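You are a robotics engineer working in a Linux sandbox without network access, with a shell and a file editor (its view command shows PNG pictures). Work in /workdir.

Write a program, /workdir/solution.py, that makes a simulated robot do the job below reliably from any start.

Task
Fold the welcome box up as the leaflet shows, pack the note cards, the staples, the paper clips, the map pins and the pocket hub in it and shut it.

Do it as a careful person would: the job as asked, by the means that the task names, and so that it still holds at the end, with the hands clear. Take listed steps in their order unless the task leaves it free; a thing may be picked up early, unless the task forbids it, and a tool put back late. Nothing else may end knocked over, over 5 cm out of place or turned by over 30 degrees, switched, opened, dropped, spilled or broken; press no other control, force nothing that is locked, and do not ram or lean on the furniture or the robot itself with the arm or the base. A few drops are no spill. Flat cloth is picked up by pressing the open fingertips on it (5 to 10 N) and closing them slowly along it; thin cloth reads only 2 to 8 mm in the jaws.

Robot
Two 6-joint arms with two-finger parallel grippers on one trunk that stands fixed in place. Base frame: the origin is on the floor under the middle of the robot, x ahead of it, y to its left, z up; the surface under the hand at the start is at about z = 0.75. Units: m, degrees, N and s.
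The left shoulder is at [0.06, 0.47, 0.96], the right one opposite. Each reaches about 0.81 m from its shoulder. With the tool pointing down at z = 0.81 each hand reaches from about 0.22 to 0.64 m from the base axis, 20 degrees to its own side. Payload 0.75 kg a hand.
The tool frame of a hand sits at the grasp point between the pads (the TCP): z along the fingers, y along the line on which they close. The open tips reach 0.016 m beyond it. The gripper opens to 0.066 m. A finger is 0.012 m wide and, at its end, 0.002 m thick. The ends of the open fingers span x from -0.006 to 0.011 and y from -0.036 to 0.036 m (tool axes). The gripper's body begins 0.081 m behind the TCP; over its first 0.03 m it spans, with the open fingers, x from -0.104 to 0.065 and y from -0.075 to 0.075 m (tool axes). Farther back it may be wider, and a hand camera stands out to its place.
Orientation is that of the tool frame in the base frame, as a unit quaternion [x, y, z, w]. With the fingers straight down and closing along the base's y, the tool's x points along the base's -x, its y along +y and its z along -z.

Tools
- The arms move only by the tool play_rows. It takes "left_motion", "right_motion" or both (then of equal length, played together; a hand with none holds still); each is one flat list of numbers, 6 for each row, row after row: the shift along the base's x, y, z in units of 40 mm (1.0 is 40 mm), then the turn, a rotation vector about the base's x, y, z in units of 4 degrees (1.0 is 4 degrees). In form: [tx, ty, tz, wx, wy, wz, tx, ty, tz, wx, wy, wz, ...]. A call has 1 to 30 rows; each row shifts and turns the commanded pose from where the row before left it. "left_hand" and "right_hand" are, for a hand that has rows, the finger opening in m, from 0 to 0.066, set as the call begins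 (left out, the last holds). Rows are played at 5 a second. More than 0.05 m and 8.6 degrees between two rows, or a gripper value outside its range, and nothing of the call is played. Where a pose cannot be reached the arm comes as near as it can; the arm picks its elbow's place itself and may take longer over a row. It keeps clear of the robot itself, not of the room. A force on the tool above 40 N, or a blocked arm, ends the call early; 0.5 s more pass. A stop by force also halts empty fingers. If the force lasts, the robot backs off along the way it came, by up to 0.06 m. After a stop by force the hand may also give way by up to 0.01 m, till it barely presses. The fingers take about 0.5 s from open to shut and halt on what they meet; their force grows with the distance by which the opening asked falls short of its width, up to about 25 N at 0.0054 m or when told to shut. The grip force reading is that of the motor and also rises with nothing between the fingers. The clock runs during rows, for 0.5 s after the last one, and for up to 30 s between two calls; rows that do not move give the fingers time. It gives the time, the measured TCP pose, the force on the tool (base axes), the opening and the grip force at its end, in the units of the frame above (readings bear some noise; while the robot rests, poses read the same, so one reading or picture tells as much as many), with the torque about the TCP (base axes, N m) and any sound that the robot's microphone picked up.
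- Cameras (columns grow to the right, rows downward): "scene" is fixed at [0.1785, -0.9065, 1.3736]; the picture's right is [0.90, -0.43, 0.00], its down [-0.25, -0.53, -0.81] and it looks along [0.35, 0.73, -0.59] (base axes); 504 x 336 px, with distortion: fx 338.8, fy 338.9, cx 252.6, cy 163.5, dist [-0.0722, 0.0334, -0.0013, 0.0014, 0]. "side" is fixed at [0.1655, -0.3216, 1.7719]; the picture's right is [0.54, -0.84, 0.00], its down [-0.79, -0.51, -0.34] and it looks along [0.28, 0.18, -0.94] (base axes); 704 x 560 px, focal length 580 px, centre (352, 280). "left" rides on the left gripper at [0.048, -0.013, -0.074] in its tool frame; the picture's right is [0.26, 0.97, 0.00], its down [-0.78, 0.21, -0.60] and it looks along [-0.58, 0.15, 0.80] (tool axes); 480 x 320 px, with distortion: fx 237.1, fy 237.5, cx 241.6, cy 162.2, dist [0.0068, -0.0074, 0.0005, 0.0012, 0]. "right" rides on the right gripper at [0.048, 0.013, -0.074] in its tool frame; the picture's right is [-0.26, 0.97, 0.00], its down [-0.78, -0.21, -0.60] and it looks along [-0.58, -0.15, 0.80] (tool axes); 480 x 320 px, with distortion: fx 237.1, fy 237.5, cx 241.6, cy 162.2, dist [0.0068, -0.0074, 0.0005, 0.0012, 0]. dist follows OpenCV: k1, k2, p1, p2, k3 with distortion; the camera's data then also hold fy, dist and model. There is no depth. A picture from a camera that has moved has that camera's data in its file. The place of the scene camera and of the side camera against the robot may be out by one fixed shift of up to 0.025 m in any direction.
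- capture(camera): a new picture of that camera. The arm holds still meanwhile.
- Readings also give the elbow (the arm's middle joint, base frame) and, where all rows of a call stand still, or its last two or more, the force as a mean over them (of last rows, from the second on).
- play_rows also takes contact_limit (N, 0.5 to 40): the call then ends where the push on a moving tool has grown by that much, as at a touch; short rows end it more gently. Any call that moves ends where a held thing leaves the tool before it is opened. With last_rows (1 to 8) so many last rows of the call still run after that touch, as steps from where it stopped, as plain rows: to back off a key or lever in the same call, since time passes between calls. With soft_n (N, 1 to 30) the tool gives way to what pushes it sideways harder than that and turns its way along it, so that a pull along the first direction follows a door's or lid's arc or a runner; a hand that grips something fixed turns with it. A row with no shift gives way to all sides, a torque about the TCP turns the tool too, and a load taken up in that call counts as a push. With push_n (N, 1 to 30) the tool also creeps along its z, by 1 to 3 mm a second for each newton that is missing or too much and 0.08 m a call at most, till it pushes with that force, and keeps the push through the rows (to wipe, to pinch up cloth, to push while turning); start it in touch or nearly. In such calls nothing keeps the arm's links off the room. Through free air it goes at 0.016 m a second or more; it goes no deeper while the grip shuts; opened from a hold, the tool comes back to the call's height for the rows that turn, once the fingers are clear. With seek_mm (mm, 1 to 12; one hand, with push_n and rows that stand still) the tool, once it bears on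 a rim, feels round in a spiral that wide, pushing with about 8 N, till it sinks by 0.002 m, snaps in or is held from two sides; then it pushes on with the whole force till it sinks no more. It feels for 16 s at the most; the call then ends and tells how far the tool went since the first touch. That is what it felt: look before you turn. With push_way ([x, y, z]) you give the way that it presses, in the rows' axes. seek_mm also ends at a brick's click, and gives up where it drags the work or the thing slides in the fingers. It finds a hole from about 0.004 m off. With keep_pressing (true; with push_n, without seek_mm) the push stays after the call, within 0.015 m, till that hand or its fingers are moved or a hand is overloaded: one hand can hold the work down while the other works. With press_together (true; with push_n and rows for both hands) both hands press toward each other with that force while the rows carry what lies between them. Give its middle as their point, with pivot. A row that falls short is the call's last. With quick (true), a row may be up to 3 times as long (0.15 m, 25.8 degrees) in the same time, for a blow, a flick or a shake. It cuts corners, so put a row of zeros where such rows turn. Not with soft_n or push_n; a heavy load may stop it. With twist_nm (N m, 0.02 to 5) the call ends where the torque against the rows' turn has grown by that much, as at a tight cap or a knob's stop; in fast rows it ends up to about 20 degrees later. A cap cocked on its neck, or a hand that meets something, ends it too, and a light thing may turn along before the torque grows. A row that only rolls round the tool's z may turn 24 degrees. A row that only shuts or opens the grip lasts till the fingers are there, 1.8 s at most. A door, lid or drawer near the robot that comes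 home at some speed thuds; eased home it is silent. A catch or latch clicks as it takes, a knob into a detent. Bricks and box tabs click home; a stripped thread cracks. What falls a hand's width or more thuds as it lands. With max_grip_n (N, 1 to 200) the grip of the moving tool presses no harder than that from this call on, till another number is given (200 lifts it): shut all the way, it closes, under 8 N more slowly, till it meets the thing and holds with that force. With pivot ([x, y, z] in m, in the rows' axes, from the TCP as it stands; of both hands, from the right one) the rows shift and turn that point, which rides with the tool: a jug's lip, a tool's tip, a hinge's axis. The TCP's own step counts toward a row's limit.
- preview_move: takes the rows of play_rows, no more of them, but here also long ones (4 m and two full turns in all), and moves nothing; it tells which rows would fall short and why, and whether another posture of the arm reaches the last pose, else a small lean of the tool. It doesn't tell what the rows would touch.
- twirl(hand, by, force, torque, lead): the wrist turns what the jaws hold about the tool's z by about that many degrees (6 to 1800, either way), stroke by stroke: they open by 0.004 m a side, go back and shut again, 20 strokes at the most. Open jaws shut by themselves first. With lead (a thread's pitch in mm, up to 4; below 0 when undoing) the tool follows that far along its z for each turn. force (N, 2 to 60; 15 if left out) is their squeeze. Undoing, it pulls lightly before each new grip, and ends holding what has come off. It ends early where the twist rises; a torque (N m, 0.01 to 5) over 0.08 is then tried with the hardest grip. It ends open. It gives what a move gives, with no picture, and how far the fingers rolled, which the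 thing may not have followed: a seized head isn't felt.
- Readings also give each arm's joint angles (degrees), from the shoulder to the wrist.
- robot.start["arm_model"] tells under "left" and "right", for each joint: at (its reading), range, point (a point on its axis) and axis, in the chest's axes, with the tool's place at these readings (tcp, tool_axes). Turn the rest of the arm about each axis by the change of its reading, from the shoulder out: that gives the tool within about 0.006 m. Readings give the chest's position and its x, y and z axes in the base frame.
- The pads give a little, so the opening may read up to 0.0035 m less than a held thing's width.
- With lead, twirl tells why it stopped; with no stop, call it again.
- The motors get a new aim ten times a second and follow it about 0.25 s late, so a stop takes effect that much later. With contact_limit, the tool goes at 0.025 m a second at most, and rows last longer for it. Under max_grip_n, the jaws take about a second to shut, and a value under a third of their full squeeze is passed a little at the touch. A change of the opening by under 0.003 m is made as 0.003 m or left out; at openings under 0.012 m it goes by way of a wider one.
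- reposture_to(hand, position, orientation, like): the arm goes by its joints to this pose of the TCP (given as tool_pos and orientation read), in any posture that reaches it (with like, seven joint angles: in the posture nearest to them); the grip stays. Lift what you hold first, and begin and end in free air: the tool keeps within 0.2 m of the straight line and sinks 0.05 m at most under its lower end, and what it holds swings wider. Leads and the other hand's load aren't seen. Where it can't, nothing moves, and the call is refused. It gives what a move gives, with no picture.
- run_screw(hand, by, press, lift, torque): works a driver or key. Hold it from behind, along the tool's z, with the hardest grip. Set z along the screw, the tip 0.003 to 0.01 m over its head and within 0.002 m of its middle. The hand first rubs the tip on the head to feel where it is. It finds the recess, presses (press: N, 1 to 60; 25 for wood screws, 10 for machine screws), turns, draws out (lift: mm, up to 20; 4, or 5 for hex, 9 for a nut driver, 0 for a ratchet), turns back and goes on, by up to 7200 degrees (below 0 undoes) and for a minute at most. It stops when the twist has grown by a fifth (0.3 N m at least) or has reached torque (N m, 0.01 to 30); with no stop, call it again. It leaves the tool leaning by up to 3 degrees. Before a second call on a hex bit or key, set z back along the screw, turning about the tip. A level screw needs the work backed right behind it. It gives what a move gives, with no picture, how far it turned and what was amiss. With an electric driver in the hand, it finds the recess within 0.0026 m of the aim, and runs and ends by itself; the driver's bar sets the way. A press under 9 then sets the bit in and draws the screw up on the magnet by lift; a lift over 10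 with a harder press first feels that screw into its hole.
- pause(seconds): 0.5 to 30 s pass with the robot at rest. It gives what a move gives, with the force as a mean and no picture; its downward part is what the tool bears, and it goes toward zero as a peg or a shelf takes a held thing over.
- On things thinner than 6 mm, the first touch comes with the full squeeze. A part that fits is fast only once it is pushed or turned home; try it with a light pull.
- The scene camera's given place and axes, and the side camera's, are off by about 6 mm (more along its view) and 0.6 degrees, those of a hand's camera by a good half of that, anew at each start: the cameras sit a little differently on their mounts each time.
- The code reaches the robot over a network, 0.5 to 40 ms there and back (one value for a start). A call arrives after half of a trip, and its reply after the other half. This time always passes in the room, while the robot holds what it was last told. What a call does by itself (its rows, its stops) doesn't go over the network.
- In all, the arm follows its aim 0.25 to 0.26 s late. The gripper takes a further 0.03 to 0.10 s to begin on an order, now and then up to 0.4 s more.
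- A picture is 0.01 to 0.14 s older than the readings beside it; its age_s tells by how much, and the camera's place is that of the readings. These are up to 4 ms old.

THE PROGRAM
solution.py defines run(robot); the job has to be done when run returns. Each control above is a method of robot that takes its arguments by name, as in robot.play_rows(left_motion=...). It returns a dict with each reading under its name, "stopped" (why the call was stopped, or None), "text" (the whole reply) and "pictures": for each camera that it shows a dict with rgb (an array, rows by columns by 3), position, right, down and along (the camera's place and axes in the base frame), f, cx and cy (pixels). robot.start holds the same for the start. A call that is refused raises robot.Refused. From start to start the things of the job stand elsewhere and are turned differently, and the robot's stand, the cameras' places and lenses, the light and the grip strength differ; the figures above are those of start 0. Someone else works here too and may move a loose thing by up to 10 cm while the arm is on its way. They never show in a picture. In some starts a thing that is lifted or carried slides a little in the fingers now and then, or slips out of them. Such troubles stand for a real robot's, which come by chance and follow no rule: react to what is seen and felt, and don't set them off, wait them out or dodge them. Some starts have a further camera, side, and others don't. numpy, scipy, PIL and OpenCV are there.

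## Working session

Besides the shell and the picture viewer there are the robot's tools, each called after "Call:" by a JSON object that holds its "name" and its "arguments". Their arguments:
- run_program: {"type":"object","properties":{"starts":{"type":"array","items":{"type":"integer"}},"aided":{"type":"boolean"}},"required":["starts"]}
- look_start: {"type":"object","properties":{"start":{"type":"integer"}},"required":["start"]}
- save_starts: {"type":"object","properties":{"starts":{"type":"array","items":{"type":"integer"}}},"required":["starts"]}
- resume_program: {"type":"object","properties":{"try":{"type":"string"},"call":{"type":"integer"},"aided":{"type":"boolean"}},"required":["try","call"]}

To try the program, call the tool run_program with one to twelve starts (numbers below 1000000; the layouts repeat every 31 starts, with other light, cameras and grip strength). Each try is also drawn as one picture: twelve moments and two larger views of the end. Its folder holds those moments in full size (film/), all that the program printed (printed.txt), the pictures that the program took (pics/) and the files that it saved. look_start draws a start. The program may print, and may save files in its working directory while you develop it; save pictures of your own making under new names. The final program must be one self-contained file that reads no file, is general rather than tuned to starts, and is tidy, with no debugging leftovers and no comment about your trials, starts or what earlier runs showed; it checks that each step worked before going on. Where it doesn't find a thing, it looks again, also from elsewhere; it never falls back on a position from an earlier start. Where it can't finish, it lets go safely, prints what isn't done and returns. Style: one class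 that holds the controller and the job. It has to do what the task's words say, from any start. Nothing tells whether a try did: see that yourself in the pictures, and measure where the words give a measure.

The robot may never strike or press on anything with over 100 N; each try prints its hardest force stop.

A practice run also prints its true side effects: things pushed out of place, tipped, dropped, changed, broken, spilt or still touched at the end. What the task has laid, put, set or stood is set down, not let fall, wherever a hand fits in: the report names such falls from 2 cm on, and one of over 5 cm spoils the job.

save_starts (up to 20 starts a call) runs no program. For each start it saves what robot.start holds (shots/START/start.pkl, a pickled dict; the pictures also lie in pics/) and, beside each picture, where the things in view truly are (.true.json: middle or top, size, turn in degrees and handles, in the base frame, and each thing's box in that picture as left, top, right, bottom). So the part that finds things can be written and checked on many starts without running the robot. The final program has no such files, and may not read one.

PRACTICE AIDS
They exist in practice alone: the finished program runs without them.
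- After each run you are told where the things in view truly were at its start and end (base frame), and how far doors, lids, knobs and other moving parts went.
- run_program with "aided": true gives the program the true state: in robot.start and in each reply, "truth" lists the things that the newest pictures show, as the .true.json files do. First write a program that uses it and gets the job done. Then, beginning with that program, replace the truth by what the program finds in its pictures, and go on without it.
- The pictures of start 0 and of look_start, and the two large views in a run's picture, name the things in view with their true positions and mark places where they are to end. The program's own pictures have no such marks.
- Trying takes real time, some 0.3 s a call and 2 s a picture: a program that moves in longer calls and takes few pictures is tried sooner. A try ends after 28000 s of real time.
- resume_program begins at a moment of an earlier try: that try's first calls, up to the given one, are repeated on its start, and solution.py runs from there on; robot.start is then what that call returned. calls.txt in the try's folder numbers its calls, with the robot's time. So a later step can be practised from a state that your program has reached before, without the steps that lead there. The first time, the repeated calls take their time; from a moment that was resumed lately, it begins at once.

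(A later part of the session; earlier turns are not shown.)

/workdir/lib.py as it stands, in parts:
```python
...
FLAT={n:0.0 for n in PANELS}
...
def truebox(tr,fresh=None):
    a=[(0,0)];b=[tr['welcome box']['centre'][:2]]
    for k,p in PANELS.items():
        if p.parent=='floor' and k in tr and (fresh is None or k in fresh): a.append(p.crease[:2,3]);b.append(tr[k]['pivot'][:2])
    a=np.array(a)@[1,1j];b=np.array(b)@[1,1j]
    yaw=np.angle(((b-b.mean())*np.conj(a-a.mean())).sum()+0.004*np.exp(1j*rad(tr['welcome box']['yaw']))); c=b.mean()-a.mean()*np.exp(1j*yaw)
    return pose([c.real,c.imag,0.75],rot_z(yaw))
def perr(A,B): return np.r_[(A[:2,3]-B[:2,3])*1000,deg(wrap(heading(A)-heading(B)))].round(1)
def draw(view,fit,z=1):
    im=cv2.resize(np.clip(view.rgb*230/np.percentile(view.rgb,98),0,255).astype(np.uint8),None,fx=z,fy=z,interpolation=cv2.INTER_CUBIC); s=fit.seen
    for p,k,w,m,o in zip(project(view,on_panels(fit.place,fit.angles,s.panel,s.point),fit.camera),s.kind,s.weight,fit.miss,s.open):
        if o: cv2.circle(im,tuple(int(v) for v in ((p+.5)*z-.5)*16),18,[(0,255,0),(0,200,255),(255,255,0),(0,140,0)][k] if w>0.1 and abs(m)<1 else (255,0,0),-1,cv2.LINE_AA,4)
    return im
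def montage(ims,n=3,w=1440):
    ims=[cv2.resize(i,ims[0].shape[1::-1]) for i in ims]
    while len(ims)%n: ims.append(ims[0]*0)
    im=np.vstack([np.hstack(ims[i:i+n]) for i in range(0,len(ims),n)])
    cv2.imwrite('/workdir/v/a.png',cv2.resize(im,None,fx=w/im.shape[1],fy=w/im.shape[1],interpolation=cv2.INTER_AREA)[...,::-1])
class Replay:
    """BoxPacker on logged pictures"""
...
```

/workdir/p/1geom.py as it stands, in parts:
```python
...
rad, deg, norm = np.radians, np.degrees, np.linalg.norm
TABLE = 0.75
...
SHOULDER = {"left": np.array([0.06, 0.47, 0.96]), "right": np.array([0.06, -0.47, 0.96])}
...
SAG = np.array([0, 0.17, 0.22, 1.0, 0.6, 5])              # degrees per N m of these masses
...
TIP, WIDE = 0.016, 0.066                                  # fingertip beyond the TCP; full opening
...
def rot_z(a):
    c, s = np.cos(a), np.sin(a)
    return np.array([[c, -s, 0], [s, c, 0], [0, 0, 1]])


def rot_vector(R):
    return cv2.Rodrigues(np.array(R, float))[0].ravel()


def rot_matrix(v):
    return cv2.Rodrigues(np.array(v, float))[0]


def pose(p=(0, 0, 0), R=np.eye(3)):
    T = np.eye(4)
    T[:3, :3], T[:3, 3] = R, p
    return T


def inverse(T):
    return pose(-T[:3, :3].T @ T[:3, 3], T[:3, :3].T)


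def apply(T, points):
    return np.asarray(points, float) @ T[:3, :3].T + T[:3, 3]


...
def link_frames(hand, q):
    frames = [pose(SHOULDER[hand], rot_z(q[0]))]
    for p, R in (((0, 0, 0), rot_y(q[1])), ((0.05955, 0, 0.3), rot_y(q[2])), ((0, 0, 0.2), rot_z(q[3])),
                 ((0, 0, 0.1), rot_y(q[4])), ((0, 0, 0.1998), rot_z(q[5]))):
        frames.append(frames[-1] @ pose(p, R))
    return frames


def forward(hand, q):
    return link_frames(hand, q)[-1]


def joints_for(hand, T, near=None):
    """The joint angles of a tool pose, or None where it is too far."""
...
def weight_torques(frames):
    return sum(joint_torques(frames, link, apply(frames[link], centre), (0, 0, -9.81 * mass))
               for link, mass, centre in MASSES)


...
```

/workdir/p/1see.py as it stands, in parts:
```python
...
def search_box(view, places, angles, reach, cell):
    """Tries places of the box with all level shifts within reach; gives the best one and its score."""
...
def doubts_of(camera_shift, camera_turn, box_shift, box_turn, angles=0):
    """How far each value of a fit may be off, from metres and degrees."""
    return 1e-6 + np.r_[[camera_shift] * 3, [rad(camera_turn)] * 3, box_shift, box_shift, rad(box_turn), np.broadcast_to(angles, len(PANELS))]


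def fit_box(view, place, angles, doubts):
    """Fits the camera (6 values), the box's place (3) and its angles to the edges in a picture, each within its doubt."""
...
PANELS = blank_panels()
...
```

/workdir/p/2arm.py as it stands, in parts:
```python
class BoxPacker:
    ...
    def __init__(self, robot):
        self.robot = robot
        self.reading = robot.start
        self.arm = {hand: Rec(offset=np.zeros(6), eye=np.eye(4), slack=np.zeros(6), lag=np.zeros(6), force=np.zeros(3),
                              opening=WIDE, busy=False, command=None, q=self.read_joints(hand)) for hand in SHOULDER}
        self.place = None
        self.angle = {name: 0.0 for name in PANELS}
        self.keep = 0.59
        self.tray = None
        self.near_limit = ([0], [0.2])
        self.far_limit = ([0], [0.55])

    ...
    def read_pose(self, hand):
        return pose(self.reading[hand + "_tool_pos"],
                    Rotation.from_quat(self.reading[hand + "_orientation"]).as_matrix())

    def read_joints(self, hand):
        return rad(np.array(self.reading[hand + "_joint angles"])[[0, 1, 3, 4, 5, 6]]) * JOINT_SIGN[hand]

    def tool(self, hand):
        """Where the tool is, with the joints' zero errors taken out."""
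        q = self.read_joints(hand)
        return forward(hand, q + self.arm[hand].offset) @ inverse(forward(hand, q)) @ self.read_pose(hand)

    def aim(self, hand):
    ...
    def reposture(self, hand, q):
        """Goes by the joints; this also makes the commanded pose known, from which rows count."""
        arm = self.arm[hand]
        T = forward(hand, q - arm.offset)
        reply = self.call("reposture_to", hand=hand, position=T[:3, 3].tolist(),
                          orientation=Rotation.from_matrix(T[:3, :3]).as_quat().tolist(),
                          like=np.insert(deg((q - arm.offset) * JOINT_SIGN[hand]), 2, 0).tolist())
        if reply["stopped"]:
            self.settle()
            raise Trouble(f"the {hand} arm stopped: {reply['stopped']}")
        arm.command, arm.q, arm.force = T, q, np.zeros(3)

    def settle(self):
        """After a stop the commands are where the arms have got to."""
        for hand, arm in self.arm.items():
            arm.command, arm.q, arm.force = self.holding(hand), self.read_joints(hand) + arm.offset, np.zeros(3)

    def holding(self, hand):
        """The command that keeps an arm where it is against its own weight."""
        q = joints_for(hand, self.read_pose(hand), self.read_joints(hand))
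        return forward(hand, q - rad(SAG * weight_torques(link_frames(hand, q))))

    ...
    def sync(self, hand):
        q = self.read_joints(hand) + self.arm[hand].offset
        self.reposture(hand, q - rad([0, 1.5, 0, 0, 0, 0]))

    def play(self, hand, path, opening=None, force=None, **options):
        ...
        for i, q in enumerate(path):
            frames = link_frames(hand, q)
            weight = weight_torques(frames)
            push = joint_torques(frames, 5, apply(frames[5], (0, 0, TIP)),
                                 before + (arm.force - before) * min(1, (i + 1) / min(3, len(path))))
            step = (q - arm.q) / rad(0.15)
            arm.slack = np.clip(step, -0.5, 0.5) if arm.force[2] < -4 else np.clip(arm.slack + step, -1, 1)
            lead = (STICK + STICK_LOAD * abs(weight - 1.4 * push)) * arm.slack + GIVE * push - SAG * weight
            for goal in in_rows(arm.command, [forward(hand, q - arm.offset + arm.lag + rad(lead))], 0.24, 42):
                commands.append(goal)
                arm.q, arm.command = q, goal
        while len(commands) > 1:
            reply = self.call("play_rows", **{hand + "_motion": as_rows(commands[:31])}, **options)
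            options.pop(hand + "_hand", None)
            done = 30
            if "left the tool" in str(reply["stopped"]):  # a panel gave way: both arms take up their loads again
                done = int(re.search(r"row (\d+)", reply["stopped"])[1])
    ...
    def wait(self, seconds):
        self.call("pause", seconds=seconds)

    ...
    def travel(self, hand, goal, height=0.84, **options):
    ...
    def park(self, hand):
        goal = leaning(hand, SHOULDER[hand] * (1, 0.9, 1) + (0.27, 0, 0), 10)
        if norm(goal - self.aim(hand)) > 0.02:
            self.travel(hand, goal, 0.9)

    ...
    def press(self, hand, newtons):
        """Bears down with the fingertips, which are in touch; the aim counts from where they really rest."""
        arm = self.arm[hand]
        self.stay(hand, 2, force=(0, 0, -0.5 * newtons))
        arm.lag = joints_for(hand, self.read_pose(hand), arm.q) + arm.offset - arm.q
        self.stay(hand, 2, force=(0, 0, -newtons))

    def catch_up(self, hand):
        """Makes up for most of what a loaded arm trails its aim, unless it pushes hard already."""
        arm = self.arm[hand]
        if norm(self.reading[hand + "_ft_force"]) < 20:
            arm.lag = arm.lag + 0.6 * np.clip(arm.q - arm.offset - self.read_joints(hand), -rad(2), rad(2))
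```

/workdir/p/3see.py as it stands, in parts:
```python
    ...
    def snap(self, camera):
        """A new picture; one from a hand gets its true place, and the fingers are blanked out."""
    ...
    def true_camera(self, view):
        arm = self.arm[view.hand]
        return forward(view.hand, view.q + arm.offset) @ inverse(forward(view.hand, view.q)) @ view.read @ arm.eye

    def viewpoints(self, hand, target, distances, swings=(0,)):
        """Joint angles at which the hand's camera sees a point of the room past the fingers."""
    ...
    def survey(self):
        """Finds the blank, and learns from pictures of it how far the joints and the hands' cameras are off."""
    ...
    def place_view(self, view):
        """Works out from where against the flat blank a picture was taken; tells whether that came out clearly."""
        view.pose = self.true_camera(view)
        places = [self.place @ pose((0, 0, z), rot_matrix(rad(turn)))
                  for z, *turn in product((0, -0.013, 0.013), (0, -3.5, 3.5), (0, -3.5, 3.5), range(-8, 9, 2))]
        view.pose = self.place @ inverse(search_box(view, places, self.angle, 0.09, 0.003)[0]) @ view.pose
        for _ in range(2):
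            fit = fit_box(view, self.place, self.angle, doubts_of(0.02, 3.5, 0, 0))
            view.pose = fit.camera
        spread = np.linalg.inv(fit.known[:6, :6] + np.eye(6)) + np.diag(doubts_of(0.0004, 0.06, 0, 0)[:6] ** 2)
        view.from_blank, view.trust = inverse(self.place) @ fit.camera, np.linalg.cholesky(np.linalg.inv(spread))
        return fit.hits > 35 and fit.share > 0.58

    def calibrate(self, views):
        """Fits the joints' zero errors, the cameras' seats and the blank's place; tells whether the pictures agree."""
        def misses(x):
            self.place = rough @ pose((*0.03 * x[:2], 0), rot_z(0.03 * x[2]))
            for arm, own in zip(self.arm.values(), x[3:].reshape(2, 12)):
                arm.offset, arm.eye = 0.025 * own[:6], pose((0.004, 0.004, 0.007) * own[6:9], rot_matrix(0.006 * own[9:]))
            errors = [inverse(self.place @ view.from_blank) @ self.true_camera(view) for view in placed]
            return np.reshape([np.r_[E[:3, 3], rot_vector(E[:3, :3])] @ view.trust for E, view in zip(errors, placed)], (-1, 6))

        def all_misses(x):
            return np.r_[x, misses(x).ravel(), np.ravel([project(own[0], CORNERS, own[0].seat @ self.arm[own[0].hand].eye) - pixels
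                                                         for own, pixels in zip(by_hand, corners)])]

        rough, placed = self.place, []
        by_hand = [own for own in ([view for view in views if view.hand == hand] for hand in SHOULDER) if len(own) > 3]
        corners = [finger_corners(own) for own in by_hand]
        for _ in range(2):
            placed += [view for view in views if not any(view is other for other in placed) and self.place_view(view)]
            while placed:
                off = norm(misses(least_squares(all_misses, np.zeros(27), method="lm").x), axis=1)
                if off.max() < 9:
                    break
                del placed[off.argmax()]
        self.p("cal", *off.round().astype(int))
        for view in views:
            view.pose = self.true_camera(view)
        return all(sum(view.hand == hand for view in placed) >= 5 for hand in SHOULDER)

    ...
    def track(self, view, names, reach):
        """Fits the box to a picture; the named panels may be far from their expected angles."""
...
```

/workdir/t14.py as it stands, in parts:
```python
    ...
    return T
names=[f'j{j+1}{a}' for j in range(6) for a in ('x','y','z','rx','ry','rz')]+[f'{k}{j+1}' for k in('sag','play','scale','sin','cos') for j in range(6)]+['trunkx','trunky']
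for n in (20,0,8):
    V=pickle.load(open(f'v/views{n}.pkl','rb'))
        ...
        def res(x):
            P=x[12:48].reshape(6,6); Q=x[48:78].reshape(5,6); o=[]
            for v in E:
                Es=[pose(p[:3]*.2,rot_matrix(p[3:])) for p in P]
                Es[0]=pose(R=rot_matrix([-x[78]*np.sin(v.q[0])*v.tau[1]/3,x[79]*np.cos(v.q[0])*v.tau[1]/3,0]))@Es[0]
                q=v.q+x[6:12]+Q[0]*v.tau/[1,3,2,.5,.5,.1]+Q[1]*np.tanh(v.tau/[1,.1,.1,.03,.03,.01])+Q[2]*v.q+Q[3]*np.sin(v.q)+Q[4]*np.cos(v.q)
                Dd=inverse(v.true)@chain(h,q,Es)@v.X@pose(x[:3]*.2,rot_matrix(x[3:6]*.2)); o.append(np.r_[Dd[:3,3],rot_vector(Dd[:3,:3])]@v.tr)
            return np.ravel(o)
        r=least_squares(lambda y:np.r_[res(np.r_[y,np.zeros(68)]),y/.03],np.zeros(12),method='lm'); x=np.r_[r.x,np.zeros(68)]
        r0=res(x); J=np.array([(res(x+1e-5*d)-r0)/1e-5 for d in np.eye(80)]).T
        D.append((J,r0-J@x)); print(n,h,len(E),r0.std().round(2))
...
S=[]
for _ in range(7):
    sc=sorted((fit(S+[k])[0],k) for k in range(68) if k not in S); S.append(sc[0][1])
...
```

```bash
cd /workdir; cat > t15.py <<'EOF'
from lib import *
np.set_printoptions(precision=1)
for n,h in ((20,'left'),(20,'right')):
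    V=pickle.load(open(f'v/views{n}.pkl','rb'))
    E=[v for v in V if v.hand==h][:12]
    for v in E: v.tau=weight_torques(link_frames(h,v.q)); v.X=inverse(forward(h,v.q))@v.read; v.tr=np.linalg.cholesky(np.linalg.inv(v.cov+np.diag(doubts_of(.0003 if v.flat else .0007,.05 if v.flat else .15,0,0)[:6]**2)))
    def res(x,raw=0):
        o=[]
        for v in E:
            C=pose(x[12:15]*(1,1,0))@forward(h,v.q+x[6:12])@v.X@pose(x[:3]*.2,rot_matrix(x[3:6]*.2)); D=inverse(v.true)@C
            o.append(np.r_[1000*(C[:3,3]-v.true[:3,3]),10*deg(rot_vector(C[:3,:3]@v.true[:3,:3].T))] if raw else np.r_[D[:3,3],rot_vector(D[:3,:3])]@v.tr)
        return np.array(o)
    r=least_squares(lambda x:np.r_[res(x).ravel(),x/.03],np.zeros(15),loss='cauchy',f_scale=1.5)
    print(n,h,r.x[:3]*200,deg(r.x[3:6]*.2),deg(r.x[6:12]),r.x[12:]*1000)
    for v,a,b in zip(E,res(r.x),res(r.x,1)): print(deg(v.q).round().astype(int),(v.tau[3:]*100).round(),b.round(),round(norm(a),1))
EOF
python3 t15.py; ./o 073 | grep -A8 start20 | cut -c1-150
```

```text
20 left [ 0.  -3.5 -3.5] [-0.1  0.  -0. ] [ 0.3 -0.8  0.5 -3.4  3.9 -4.4] [18.6  9.7  0. ]
[ -50   49   46  -24   54 -100] [13. 25. -3.] [-0. -3. -0. -1.  2.  1.] 9.1
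[-46  20  96 -54  29 -64] [15. 17. -4.] [-1. -1.  0.  1. -2.  0.] 1.0
[ -43    4  126 -107   29   -5] [ 16. -26.  -5.] [ 4.  1.  0. -5.  1. -2.] 7.6
[-57  34  56   0  68   0] [-0. 29. -0.] [-1. -1. -0.  3. -3. -0.] 3.1
[-57   6 102   0  38   0] [-0. 38.  0.] [-0.  2. -2. -1.  0.  1.] 5.0
[-70   4 127 110  29   2] [-15. -28.   5.] [ 2.  1. -2. -1. -1. -7.] 7.0
[-67  19  96  55  28  63] [-15.  17.   4.] [ 0.  1. -2. -3. -1. -0.] 2.2
[-62  21  68  16  52 137] [-9. 31.  1.] [-2.  3. -2. -1. -2. -0.] 5.4
[-34  16  80  -7  72 -16] [ 4. 19. -1.] [ 5. -1. -3. -1.  4. -6.] 1.4
20 right [ 2.9 -1.3  1.4] [0.  0.4 0.1] [ 0.2 -0.1  0.3 -1.4  0.1 -1.1] [0.1 3.4 0. ]
[ -19   10  108   40   68 -149] [-35. -16.  -3.] [-1.  0. -2.  4. -4.  1.] 4.9
[ 26  34  62  -5  91 -92] [-2. -7.  1.] [ 1. -0. -0.  1.  1. -1.] 1.4
[ 54 -38 134 -30  66 -19] [24. 20. -4.] [-1. -2. -2.  2. -3.  1.] 2.2
[ 74  38  74 -40 105  29] [ 37. -28.  -6.] [-0.  0. -2. -0. -2. -1.] 1.8
[-25  27  77  47 108  36] [-38. -22.   2.] [-2. -2.  1.  3. -1. -7.] 10.0
[-16   1 117  50  61 149] [-34. -12.  -5.] [-3.  0. -2.  2.  1. -6.] 4.7
[ 23  39  36   9 105 149] [-5. -6. -1.] [ 1.  1. -1. -1.  2.  1.] 1.2
[ 73  10 108 -41  69 149] [ 35. -16.   3.] [-0.  1. -0. -1.  0.  1.] 2.3
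[ 32  34  66  -7  92 -23] [ 4. -5. -0.] [-1.  1.  1. -4.  1. -1.] 2.0
[ 46   8 103 -19  69 -67] [10.  1. -1.] [-0.  1.  1. -2.  0. -1.] 1.2
[ 45  10 101 -18  70 -68] [10.  1. -1.] [-1.  1. -1. -3. -2.  0.] 1.4
[ 44  11  99 -19  70 -68] [10.  2. -1.] [-1.  1. -0. -4. -2. -1.] 1.8
== runs/073_start20
cal 7 3 5 5 6 2 3 5 1 4 3 7 4 2 3 5
left [ 1.8 -0.4  0.4 -3.5  3.9 -4. ] [ 0.9 -1.3 -8.1]
right [ 1.1 -0.   0.1 -1.5  0.2 -1.3] [ 4.  -0.9  1.6]
box err -4.4 3.1 0.9 @ 0.481 -0.191 179  tray err -10.0 7.0 3.0 edge [0.331 0.275]
MARK surveyed 44 t 140.7
shift to [ 0.477 -0.248] 180
55 look r  78 0.91 err -4.3 2.0 1.2 @ 0.479 -0.248 178 
72 look r  69 0.88 err -2.9 3.3 1.2 rs-3 @ 0.482 -0.247 177  rs=34
```

```bash
cd /workdir; cat > p/x.py <<'EOF'
STATE=None
def job(d):
    for h in SHOULDER: d.sync(h)
    d.survey()
    rng=np.random.default_rng(0)
    for hand in SHOULDER:
        target=apply(d.place,(0,-0.03,0))
        options=[q for q in d.viewpoints(hand,target,(0.2,0.28,0.38),(-60,-30,0,30,60)) if forward(hand,q)[2,3]>TABLE+0.1]
        idx=list(rng.choice(len(options),18,replace=False)); idx+=list(rng.permutation(idx[:9]))+list(rng.permutation(idx[:5]))
        for i in idx:
            with suppress(Trouble):
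                d.travel(hand,forward(hand,options[i]),opening=WIDE); d.snap(hand); d.log[-1].update(i=i,slack=d.arm[hand].slack.copy())
        d.wait(2); d.snap(hand); d.log[-1].update(i=i,slack=d.arm[hand].slack.copy())
        d.park(hand)
EOF
./mk
```

```text
(no output)
```

Call:
{"name": "run_program", "arguments": {"starts": [20,6], "aided": true}}

```text
start 20: the program ran to its end; ended at 571 s after 207 calls; force stops 0; side effects: none; picture: runs/074_start20/film.png
truly, at the start (base frame, m): welcome box middle [0.481, -0.191, 0.751], turned 179.0 degrees; note cards middle [0.42, 0.151, 0.763], turned 70.0 degrees; welcome box inside top [0.481, -0.193, 0.753], turned 179.0 degrees; staples middle [0.489, 0.092, 0.762], turned 155.0 degrees; paper clips middle [0.512, 0.153, 0.764], turned 160.0 degrees; map pins middle [0.577, 0.051, 0.764], turned 153.0 degrees; pocket hub middle [0.601, 0.114, 0.762], turned 159.0 degrees; goods tray middle [0.51, 0.113, 0.754], turned 67.0 degrees; welcome box right front ear middle [0.359, -0.081, 0.751], turned to -0.0 degrees (shut 90.0, open 0.0); welcome box right side middle [0.356, -0.188, 0.751], turned to 0.0 degrees (shut 90.0, open 0.0); welcome box inner wall middle [0.485, -0.031, 0.751], turned to -0.0 degrees (shut 90.0, open 0.0); welcome box wall top middle [0.485, -0.058, 0.751], turned to -0.0 degrees (shut 90.0, open 0.0); welcome box right back ear middle [0.354, -0.293, 0.751], turned to 0.0 degrees (shut 90.0, open 0.0); welcome box front wall middle [0.484, -0.085, 0.751], turned to -0.0 degrees (shut 90.0, open 0.0); welcome box back wall middle [0.479, -0.297, 0.751], turned to -0.0 degrees (shut 90.0, open 0.0); welcome box right lid wing middle [0.361, -0.398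, 0.751], turned to 0.0 degrees (shut 90.0, open 0.0)
truly, at the end (base frame, m): welcome box middle [0.481, -0.191, 0.751], turned 179.0 degrees; note cards middle [0.42, 0.151, 0.763], turned 70.0 degrees; welcome box inside top [0.481, -0.193, 0.753], turned 179.0 degrees; staples middle [0.489, 0.092, 0.762], turned 155.0 degrees; paper clips middle [0.512, 0.153, 0.764], turned 160.0 degrees; map pins middle [0.577, 0.051, 0.764], turned 153.0 degrees; pocket hub middle [0.601, 0.114, 0.762], turned 159.0 degrees; welcome box right lid wing middle [0.361, -0.398, 0.751], turned to 0.0 degrees (shut 90.0, open 0.0); welcome box right back ear middle [0.354, -0.293, 0.751], turned to 0.0 degrees (shut 90.0, open 0.0); welcome box lid middle [0.477, -0.397, 0.751], turned to 0.0 degrees (shut 90.0, open 0.0); welcome box lid flap middle [0.474, -0.493, 0.751], turned to 0.0 degrees (shut 90.0, open 0.0); welcome box back wall middle [0.479, -0.297, 0.751], turned to -0.0 degrees (shut 90.0, open 0.0); welcome box right side middle [0.356, -0.188, 0.751], turned to 0.0 degrees (shut 90.0, open 0.0); welcome box left lid wing middle [0.592, -0.403, 0.751], turned to 0.0 degrees (shut 90.0, open 0.0); welcome box left back ear middle [0.604, -0.299, 0.751], turned to 0.0 degrees (shut 90.0, open 0.0); welcome box right front ear middle [0.359, -0.081, 0.751], turned to -0.0 degrees (shut 90.0, open 0.0)
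truly, parts that move: welcome box right front ear turns from 90 (shut) to 0 (open) degrees: -0 at the start, -0 to -0 on the way, -0 at the end; welcome box right side turns from 90 (shut) to 0 (open) degrees: 0 at the start, 0 to 0 on the way, 0 at the end; welcome box inner wall turns from 90 (shut) to 0 (open) degrees: -0 at the start, -0 to -0 on the way, -0 at the end; welcome box wall top turns from 90 (shut) to 0 (open) degrees: -0 at the start, -0 to -0 on the way, -0 at the end; welcome box right back ear turns from 90 (shut) to 0 (open) degrees: 0 at the start, 0 to 0 on the way, 0 at the end; welcome box front wall turns from 90 (shut) to 0 (open) degrees: -0 at the start, -0 to -0 on the way, -0 at the end; welcome box back wall turns from 90 (shut) to 0 (open) degrees: -0 at the start, -0 to -0 on the way, -0 at the end; welcome box right lid wing turns from 90 (shut) to 0 (open) degrees: 0 at the start, 0 to 0 on the way, 0 at the end

start 6: the program ran to its end; ended at 591 s after 213 calls; force stops 0; side effects: none; picture: runs/074_start6/film.png
truly, at the start (base frame, m): welcome box middle [0.338, -0.095, 0.751], turned -176.0 degrees; note cards middle [0.398, 0.166, 0.763], turned 179.0 degrees; welcome box inside top [0.338, -0.097, 0.753], turned -176.0 degrees; staples middle [0.432, 0.25, 0.762], turned -96.0 degrees; paper clips middle [0.366, 0.253, 0.764], turned -91.0 degrees; map pins middle [0.443, 0.346, 0.764], turned -98.0 degrees; pocket hub middle [0.376, 0.349, 0.762], turned -92.0 degrees; welcome box front wall middle [0.331, 0.01, 0.751], turned to -0.0 degrees (shut 90.0, open 0.0); welcome box wall top middle [0.329, 0.037, 0.751], turned to -0.0 degrees (shut 90.0, open 0.0); welcome box inner wall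 middle [0.327, 0.064, 0.751], turned to -0.0 degrees (shut 90.0, open 0.0); welcome box left front ear middle [0.456, 0.021, 0.751], turned to -0.0 degrees (shut 90.0, open 0.0); welcome box left side middle [0.464, -0.087, 0.751], turned to 0.0 degrees (shut 90.0, open 0.0); goods tray middle [0.405, 0.264, 0.754], turned 176.0 degrees; welcome box right side middle [0.213, -0.104, 0.751], turned to 0.0 degrees (shut 90.0, open 0.0); welcome box back wall middle [0.346, -0.201, 0.751], turned to -0.0 degrees (shut 90.0, open 0.0); welcome box left back ear middle [0.471, -0.192, 0.751], turned to 0.0 degrees (shut 90.0, open 0.0)
truly, at the end (base frame, m): welcome box middle [0.338, -0.095, 0.751], turned -176.0 degrees; note cards middle [0.398, 0.166, 0.763], turned 179.0 degrees; welcome box inside top [0.338, -0.097, 0.753], turned -176.0 degrees; staples middle [0.432, 0.25, 0.762], turned -96.0 degrees; paper clips middle [0.366, 0.253, 0.764], turned -91.0 degrees; map pins middle [0.443, 0.346, 0.764], turned -98.0 degrees; pocket hub middle [0.376, 0.349, 0.762], turned -92.0 degrees; welcome box lid flap middle [0.36, -0.397, 0.751], turned to 0.0 degrees (shut 90.0, open 0.0); welcome box lid middle [0.353, -0.301, 0.751], turned to 0.0 degrees (shut 90.0, open 0.0); welcome box right lid wing middle [0.238, -0.312, 0.751], turned to 0.0 degrees (shut 90.0, open 0.0); goods tray middle [0.405, 0.264, 0.754], turned 176.0 degrees; welcome box left lid wing middle [0.468, -0.296, 0.751], turned to 0.0 degrees (shut 90.0, open 0.0); welcome box back wall middle [0.346, -0.201, 0.751], turned to -0.0 degrees (shut 90.0, open 0.0); welcome box right back ear middle [0.221, -0.209, 0.751], turned to 0.0 degrees (shut 90.0, open 0.0); welcome box left back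 ear middle [0.471, -0.192, 0.751], turned to 0.0 degrees (shut 90.0, open 0.0); welcome box right side middle [0.213, -0.104, 0.751], turned to 0.0 degrees (shut 90.0, open 0.0)
truly, parts that move: welcome box front wall turns from 90 (shut) to 0 (open) degrees: -0 at the start, -0 to -0 on the way, -0 at the end; welcome box wall top turns from 90 (shut) to 0 (open) degrees: -0 at the start, -0 to -0 on the way, -0 at the end; welcome box inner wall turns from 90 (shut) to 0 (open) degrees: -0 at the start, -0 to -0 on the way, -0 at the end; welcome box left front ear turns from 90 (shut) to 0 (open) degrees: -0 at the start, -0 to -0 on the way, -0 at the end; welcome box left side turns from 90 (shut) to 0 (open) degrees: 0 at the start, 0 to 0 on the way, 0 at the end; welcome box right side turns from 90 (shut) to 0 (open) degrees: 0 at the start, 0 to 0 on the way, 0 at the end; welcome box back wall turns from 90 (shut) to 0 (open) degrees: -0 at the start, -0 to -0 on the way, -0 at the end; welcome box left back ear turns from 90 (shut) to 0 (open) degrees: 0 at the start, 0 to 0 on the way, 0 at the end
```

```bash
cd /workdir; cat > t16.py <<'EOF'
from lib import *
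import os
np.set_printoptions(precision=1)
for n in (20,6):
    fn=f'v/viewsB{n}.pkl'
    if not os.path.exists(fn):
        b=Replay(f'074_start{n}'); S=pickle.load(open(f'runs/074_start{n}/states.pkl','rb')); b.arm=S[min(S)]['arm']; V=[]; B=truebox(b.L[-1]['truth'])
        for i,e in enumerate(b.L[1:]):
            v=b.view(e)
            P=search_box(v,[B@pose(R=rot_z(a)) for a in (-.02,0,.02)],FLAT,0.015,0.002)[0]; v.pose=B@inverse(P)@v.pose
            for _ in range(3): f=fit_box(v,B,FLAT,doubts_of(.008,1.5,0,0,0)); v.pose=f.camera
            if f.share>.6 and f.hits>25:
                v.true=f.camera; v.cov=np.linalg.inv(f.known[:6,:6]+np.eye(6)); v.flat=True; v.i=e.get('i'); v.slack=e.get('slack'); v.seen=f.seen; v.miss=f.miss; v.B=B; v.rgb=v.shade=None; V.append(v)
        pickle.dump(V,open(fn,'wb'))
    V=pickle.load(open(fn,'rb'))
    for h in SHOULDER:
        E=[v for v in V if v.hand==h]; print(n,h,len(E),'px',np.median([np.sqrt(np.average(np.clip(v.miss,-1.5,1.5)**2,weights=v.seen.weight)) for v in E]).round(2))
        out=[]
        for k,v in enumerate(E):
            for u in E[:k]:
                if u.i==v.i and v.i is not None:
                    D=inverse(inverse(u.read)@u.true)@(inverse(v.read)@v.true); out.append(np.r_[D[:3,3]*1000,10*deg(rot_vector(D[:3,:3]))]); break
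        print(np.sqrt(np.mean(np.square(out),0)),np.abs(out).max(0))
EOF
python3 t16.py
```

```text
20 left 41 px 0.35
[1.3 1.6 0.4 2.1 2.6 2.4] [3.  4.5 1.  6.9 5.8 6.3]
20 right 41 px 0.39
[1.3 1.1 0.7 1.6 2.3 3.4] [3.2 2.4 1.2 2.8 4.6 8.2]
6 left 41 px 0.44
[0.4 0.6 0.4 1.  0.8 0.7] [0.8 1.5 0.9 2.4 1.5 1.5]
6 right 41 px 0.37
[0.7 0.6 0.2 1.1 1.2 0.6] [1.6 1.4 0.4 3.3 2.5 1.1]
```

```bash
cd /workdir; python3 - <<'EOF'
s=open('t14.py').read()
s=s.replace("('sag','play','scale','sin','cos')","('sag','play','scale','sin','cos','dir','dirfree')").replace("+['trunkx','trunky']","")
s=s.replace("(20,0,8)","(20,6)").replace("v/views{n}","v/viewsB{n}").replace("if v.hand==h]","if v.hand==h and v.i is not None]")
s=s.replace("x[48:78].reshape(5,6)","x[48:90].reshape(7,6)").replace("                Es[0]=pose(R=","                #")
s=s.replace("+Q[4]*np.cos(v.q)","+Q[4]*np.cos(v.q)+Q[5]*v.slack+Q[6]*v.slack*(abs(v.tau)<[1,.2,.2,.1,.1,.015])")
s=s.replace("68","78").replace("np.eye(80)","np.eye(90)").replace("range(7)","range(9)")
open('t17.py','w').write(s)
EOF
python3 t17.py
```

```text
20 right 33 1.7
20 left 33 2.66
6 right 33 1.08
6 left 33 1.36
[('j1ry', 1895), ('j1x', 1954), ('j3y', 2169), ('j4y', 2169)] [1.69 2.01 1.07 1.14]
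[('j1x', 1511), ('dir6', 1592), ('scale6', 1687), ('j1y', 1689)] [1.62 1.9  0.82 0.72]
[('dir6', 1266), ('j1y', 1289), ('j2x', 1349), ('scale6', 1361)] [1.54 1.64 0.78 0.72]
[('j1y', 1039), ('j2x', 1108), ('j5z', 1155), ('j4z', 1155)] [1.47 1.44 0.56 0.7 ]
[('sin4', 983), ('scale4', 984), ('j6rx', 985), ('scale1', 988)] [1.4  1.42 0.53 0.7 ]
[('scale1', 942), ('cos1', 943), ('sin1', 943), ('j1rx', 948)] [1.4  1.35 0.53 0.69]
[('j6rx', 898), ('j1rx', 921), ('j3rz', 921), ('dir2', 922)] [1.35 1.32 0.52 0.69]
[('dir2', 880), ('j3rz', 881), ('scale6', 882), ('cos4', 883)] [1.33 1.31 0.51 0.69]
[('dir3', 855), ('j3rz', 862), ('scale6', 862), ('j4z', 863)] [1.3  1.29 0.51 0.69]
['j1ry', 'j1x', 'dir6', 'j1y', 'sin4', 'scale1', 'j6rx', 'dir2', 'dir3']
[[ 0.24  0.   -0.17  0.95 -0.15 -0.19  0.25 -0.06 -0.04]
 [ 0.19  3.76 -0.31  1.88 -0.12 -0.6   0.23 -0.04 -0.03]
 [-0.21 -1.57 -0.05  1.05 -0.14  0.02 -0.11  0.01  0.  ]
 [ 0.41 -1.1  -0.02  0.32 -0.03  0.02  0.04  0.    0.  ]]
1245.403966005326 [[ 0.39  0.83 -0.22 -0.18  0.39]
 [ 3.6   2.2   0.72 -0.16  0.38]
 [-1.76  1.09  0.12 -0.06 -0.02]
 [-1.15  0.29 -0.03  0.08  0.51]]
```

```bash
cd /workdir
python3 - <<'EOF'
import re
def sub(f,a,b,n=1):
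    s=open(f).read(); assert s.count(a)>=1,(f,a); open(f,'w').write(s.replace(a,b))
A='p/2arm.py'; S='p/3see.py'
sub(A,'''Rec(offset=np.zeros(6), eye=np.eye(4), slack=np.zeros(6), lag=np.zeros(6), force=np.zeros(3),
                              opening=WIDE, busy=False, command=None, q=self.read_joints(hand)) for hand in SHOULDER}''',
'''Rec(mount=np.eye(4), offset=np.zeros(6), eye=np.eye(4), slack=np.zeros(6), lag=np.zeros(6),
                              force=np.zeros(3), opening=WIDE, busy=False, command=None, q=self.read_joints(hand))
                    for hand in SHOULDER}''')
sub(A,'''    def tool(self, hand):
        """Where the tool is, with the joints' zero errors taken out."""
        q = self.read_joints(hand)
        return forward(hand, q + self.arm[hand].offset) @ inverse(forward(hand, q)) @ self.read_pose(hand)
''','''    def joints(self, hand):
        """The joint angles at which a faultless arm would have its tool where this one's is."""
        arm, read = self.arm[hand], self.read_joints(hand)
        q = joints_for(hand, arm.mount @ self.read_pose(hand), read)
        return (read if q is None else q) + arm.offset

    def command_for(self, hand, q):
        return inverse(self.arm[hand].mount) @ forward(hand, q - self.arm[hand].offset)

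    def tool(self, hand):
        return forward(hand, self.joints(hand))
''')
sub(A,"T = forward(hand, q - arm.offset)\n","T = self.command_for(hand, q)\n")
sub(A,"self.holding(hand), self.read_joints(hand) + arm.offset,","self.holding(hand), self.joints(hand),")
sub(A,'''        q = joints_for(hand, self.read_pose(hand), self.read_joints(hand))
        return forward(hand, q - rad(SAG * weight_torques(link_frames(hand, q))))''','''        q = self.read_joints(hand)
        sag = rad(SAG * weight_torques(link_frames(hand, q)))
        return forward(hand, q - sag) @ inverse(forward(hand, q)) @ self.read_pose(hand)''')
sub(A,'''        q = self.read_joints(hand) + self.arm[hand].offset
        self.reposture(hand, q - rad''','''        self.reposture(hand, self.joints(hand) - rad''')
sub(A,"[forward(hand, q - arm.offset + arm.lag + rad(lead))]","[self.command_for(hand, q + arm.lag + rad(lead))]")
sub(A,"arm.lag = joints_for(hand, self.read_pose(hand), arm.q) + arm.offset - arm.q","arm.lag = self.joints(hand) - arm.q")
sub(A,"arm.q - arm.offset - self.read_joints(hand)","arm.q - self.joints(hand)")
sub(S,"return forward(view.hand, view.q + arm.offset)","return arm.mount @ forward(view.hand, view.q + arm.offset)")
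sub(S,"doubts_of(0.0004, 0.06, 0, 0)","doubts_of(0.0007, 0.13, 0, 0)")
sub(S,'''            for arm, own in zip(self.arm.values(), x[3:].reshape(2, 12)):
                arm.offset, arm.eye = 0.025 * own[:6], pose((0.004, 0.004, 0.007) * own[6:9], rot_matrix(0.006 * own[9:]))
''','''            for (hand, arm), own in zip(self.arm.items(), x[3:].reshape(2, 6, 3)):
                arm.offset = np.r_[0.012 * own[0], 0.04 * own[1]]
                arm.eye = pose((0.004, 0.004, 0.006) * own[2], rot_matrix(0.006 * own[3]))
                arm.mount = pose(SHOULDER[hand] + (0.007, 0.007, 0.003) * own[4], rot_matrix(0.006 * own[5])) @ pose(-SHOULDER[hand])
''')
sub(S,"np.zeros(27)","np.zeros(39)")
sub(S,"off.max() < 9","off.max() < 7")
sub(S,"Fits the joints' zero errors, the cameras' seats","Fits the arms' mounts and zero errors, the cameras' seats")
EOF
cat > t18.py <<'EOF'
from lib import *
# calibrate from the survey's views, test on the extra views
for n in (20,6):
    b=Replay(f'074_start{n}'); B=truebox(b.L[-1]['truth']); b.place=pose((.008,-.006,0))@B
    t=time.time(); print(b.calibrate([b.view(e) for e in b.L[1:17]]),perr(b.place,B),round(time.time()-t))
    V=pickle.load(open(f'v/viewsB{n}.pkl','rb'))
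    for h,a in b.arm.items():
        E=[]
        for v in V:
            if v.hand==h and v.i is not None:
                C=B@inverse(b.place)@b.true_camera(v); tip=apply(inverse(v.seat),(0,0,TIP)); tg=apply(inverse(v.true),B[:3,3])
                E.append(np.r_[1000*(apply(C,tip)-apply(v.true,tip)),1000*(apply(C,tg)-B[:3,3]),deg(rot_vector(C[:3,:3]@v.true[:3,:3].T))])
        print(h,deg(a.offset).round(1),(a.eye[:3,3]*1000).round(1),((apply(a.mount,SHOULDER[h])-SHOULDER[h])*1000).round(1),'\n   mean',np.mean(E,0).round(1),'sd',np.std(E,0).round(1))
EOF
python3 t18.py
```

```text
cal 3 2 3 2 2 1 1 1 1 3 2 1 2 1 1 3
True [-6.8 -3.7  0. ] 20
left [ 0.8 -0.2  0.  -3.6  3.9 -3.7] [ 1.4 -2.  -7.4] [ 6.7  1.7 -0.1] 
   mean [ 0.1 -0.5  0.3 -0.  -0.2  0.   0.1  0.1  0.1] sd [0.8 1.  1.1 0.8 1.1 1.3 0.2 0.2 0.3]
right [ 0.2 -0.2  0.  -1.4  0.3 -1.2] [ 2.9 -1.   1.6] [-5.9 -1.8  0.8] 
   mean [ 0.2 -0.3 -0.3  0.2 -0.3 -0.2 -0.   0.  -0. ] sd [0.8 1.  0.6 0.9 0.8 0.6 0.2 0.2 0.3]
cal 1 1 1 1 1 2 1 1 1 1 1 1 1 0 1 1
True [ 4.1 -4.3 -0.4] 21
left [-0.1 -0.4 -0.1 -0.7 -0.8  0.4] [-2.1 -0.4  6.2] [ 3.5 -0.6 -0.5] 
   mean [-0.2  0.3  0.  -0.   0.3  0.1 -0.  -0.   0. ] sd [0.9 0.8 0.5 0.3 0.5 0.4 0.1 0.2 0.1]
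right [ 0.6  0.2 -0.  -3.4 -1.8 -4.8] [ 0.9 -0.6  5.3] [-3.3  0.6 -0.6] 
   mean [-0.6  0.1  0.1 -0.3 -0.1  0.1 -0.1 -0.1 -0. ] sd [1.  0.4 0.4 0.4 0.3 0.4 0.1 0.2 0.1]
```

```bash
cd /workdir; cat > t19.py <<'EOF'
from lib import *
# replay tracker on logged looks: python3 t19.py run[,run] 
ims=[]; N=[0,0,0]
for run in sorted(r[5:] for a in sys.argv[1].split(',') for r in glob.glob(f'runs/{a}*')):
    b=Replay(run)
    for e in b.L:
        if 'track' not in e or 'welcome box' not in e['fresh']: continue
        k=e['track']; v=b.view(e); v.pose=k['pose']; b.place=k['place']; b.angle=dict(k['angle'])
        f=b.track(v,k['names'],k['reach']); T={n:e['truth'][n]['now'] for n in PANELS if n in e['fresh']}
        bad={n:(round(T[n]),round(k['angle'][n]),round(f.angles[n])) for n in T if abs(f.angles[n]-T[n])>(3 if n in k['names'] else 6)}
        N[0]+=1; N[1]+=bool(bad and f.sure); N[2]+=not f.sure
        if bad or not f.sure:
            print(len(ims),run[4:],e['tag'],'' if f.sure else 'UNSURE',round(f.hits),f.share.round(2),perr(f.place,truebox(e['truth'],e['fresh'])),{''.join(w[0] for w in n.split())+'*'*(n in k['names']):x for n,x in bad.items()})
            if any(n in k['names'] for n in bad) or not f.sure: ims.append(draw(v,f))
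print('looks, wrong, unsure',N)
if ims: montage(ims[:9])
EOF
python3 t19.py 073
```

```text
0 start0 65 UNSURE 48 0.8 [-4.9  0.2  0.1] {'ls*': (27, 53, 7)}
1 start0 99  58 0.75 [-4.2 -1.2  0.2] {'lfe': (-11, 0, 0), 'lbe': (-11, 0, 0)}
1 start0 114  57 0.76 [-4.5 -0.7  0.2] {'lfe': (-27, -11, -11), 'lbe': (-27, -11, -11)}
1 start0 189  47 0.66 [-4.  -0.9  0.4] {'rs*': (86, 94, 95), 'rfe': (-33, 0, 0), 'rbe': (-33, 0, 0)}
2 start0 205  51 0.72 [-4.9 -0.1  0.2] {'rfe': (-40, -33, -32), 'rbe': (-40, -33, -33)}
2 start0 224  77 0.81 [-4.   0.   0.1] {'rfe': (-40, -32, -32)}
2 start0 241  57 0.82 [-4.9 -0.5  0.3] {'rfe': (-40, -32, -33)}
2 start20 72  69 0.88 [-2.9  3.3  1.2] {'rs*': (34, 46, 31)}
3 start20 103  56 0.76 [-3.3  2.5  1.2] {'rfe': (-33, 0, 0), 'rbe': (-33, 0, 0)}
3 start20 120  66 0.82 [-3.2  1.9  1.4] {'rfe': (-42, -33, -34), 'rbe': (-42, -33, -33)}
3 start20 129  53 0.82 [-3.1  1.1  1.4] {'rbe': (-42, -33, -33)}
3 start20 163  39 0.71 [-0.7  0.9  1.4] {'ls*': (5, 56, 36)}
4 start20 180  33 0.77 [-1.6 -0.   1.6] {'ls*': (33, 50, 40)}
5 start20 228  38 0.78 [-4.5  0.7  0.8] {'ls*': (87, 97, 104), 'lfe': (-11, 0, 0), 'lbe': (-11, 0, 0)}
6 start6 63  37 0.71 [ 8.1 -2.3  0.3] {'ls*': (3, 59, 41)}
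7 start8 91  56 0.76 [0.3 0.8 0.2] {'rs*': (62, 65, 89)}
8 start8 106  57 0.76 [-0.4  1.1  0.2] {'rfe': (-17, 0, 0), 'rbe': (-17, 0, 0)}
8 start8 122  56 0.79 [-0.4  1.1  0.3] {'rfe': (-36, -17, -17), 'rbe': (-36, -17, -17)}
8 start8 165  31 0.74 [ 2.1 -0.5  1. ] {'ls*': (18, 54, 36)}
9 start8 213  30 0.6 [-2.6  2.2  0.2] {'ls*': (85, 93, 81)}
10 start8 228  40 0.79 [-0.6  0.6  0.1] {'ls*': (88, 99, 102), 'lfe': (-16, 0, 0), 'lbe': (-16, 0, 0)}
looks, wrong, unsure [56, 20, 1]
```

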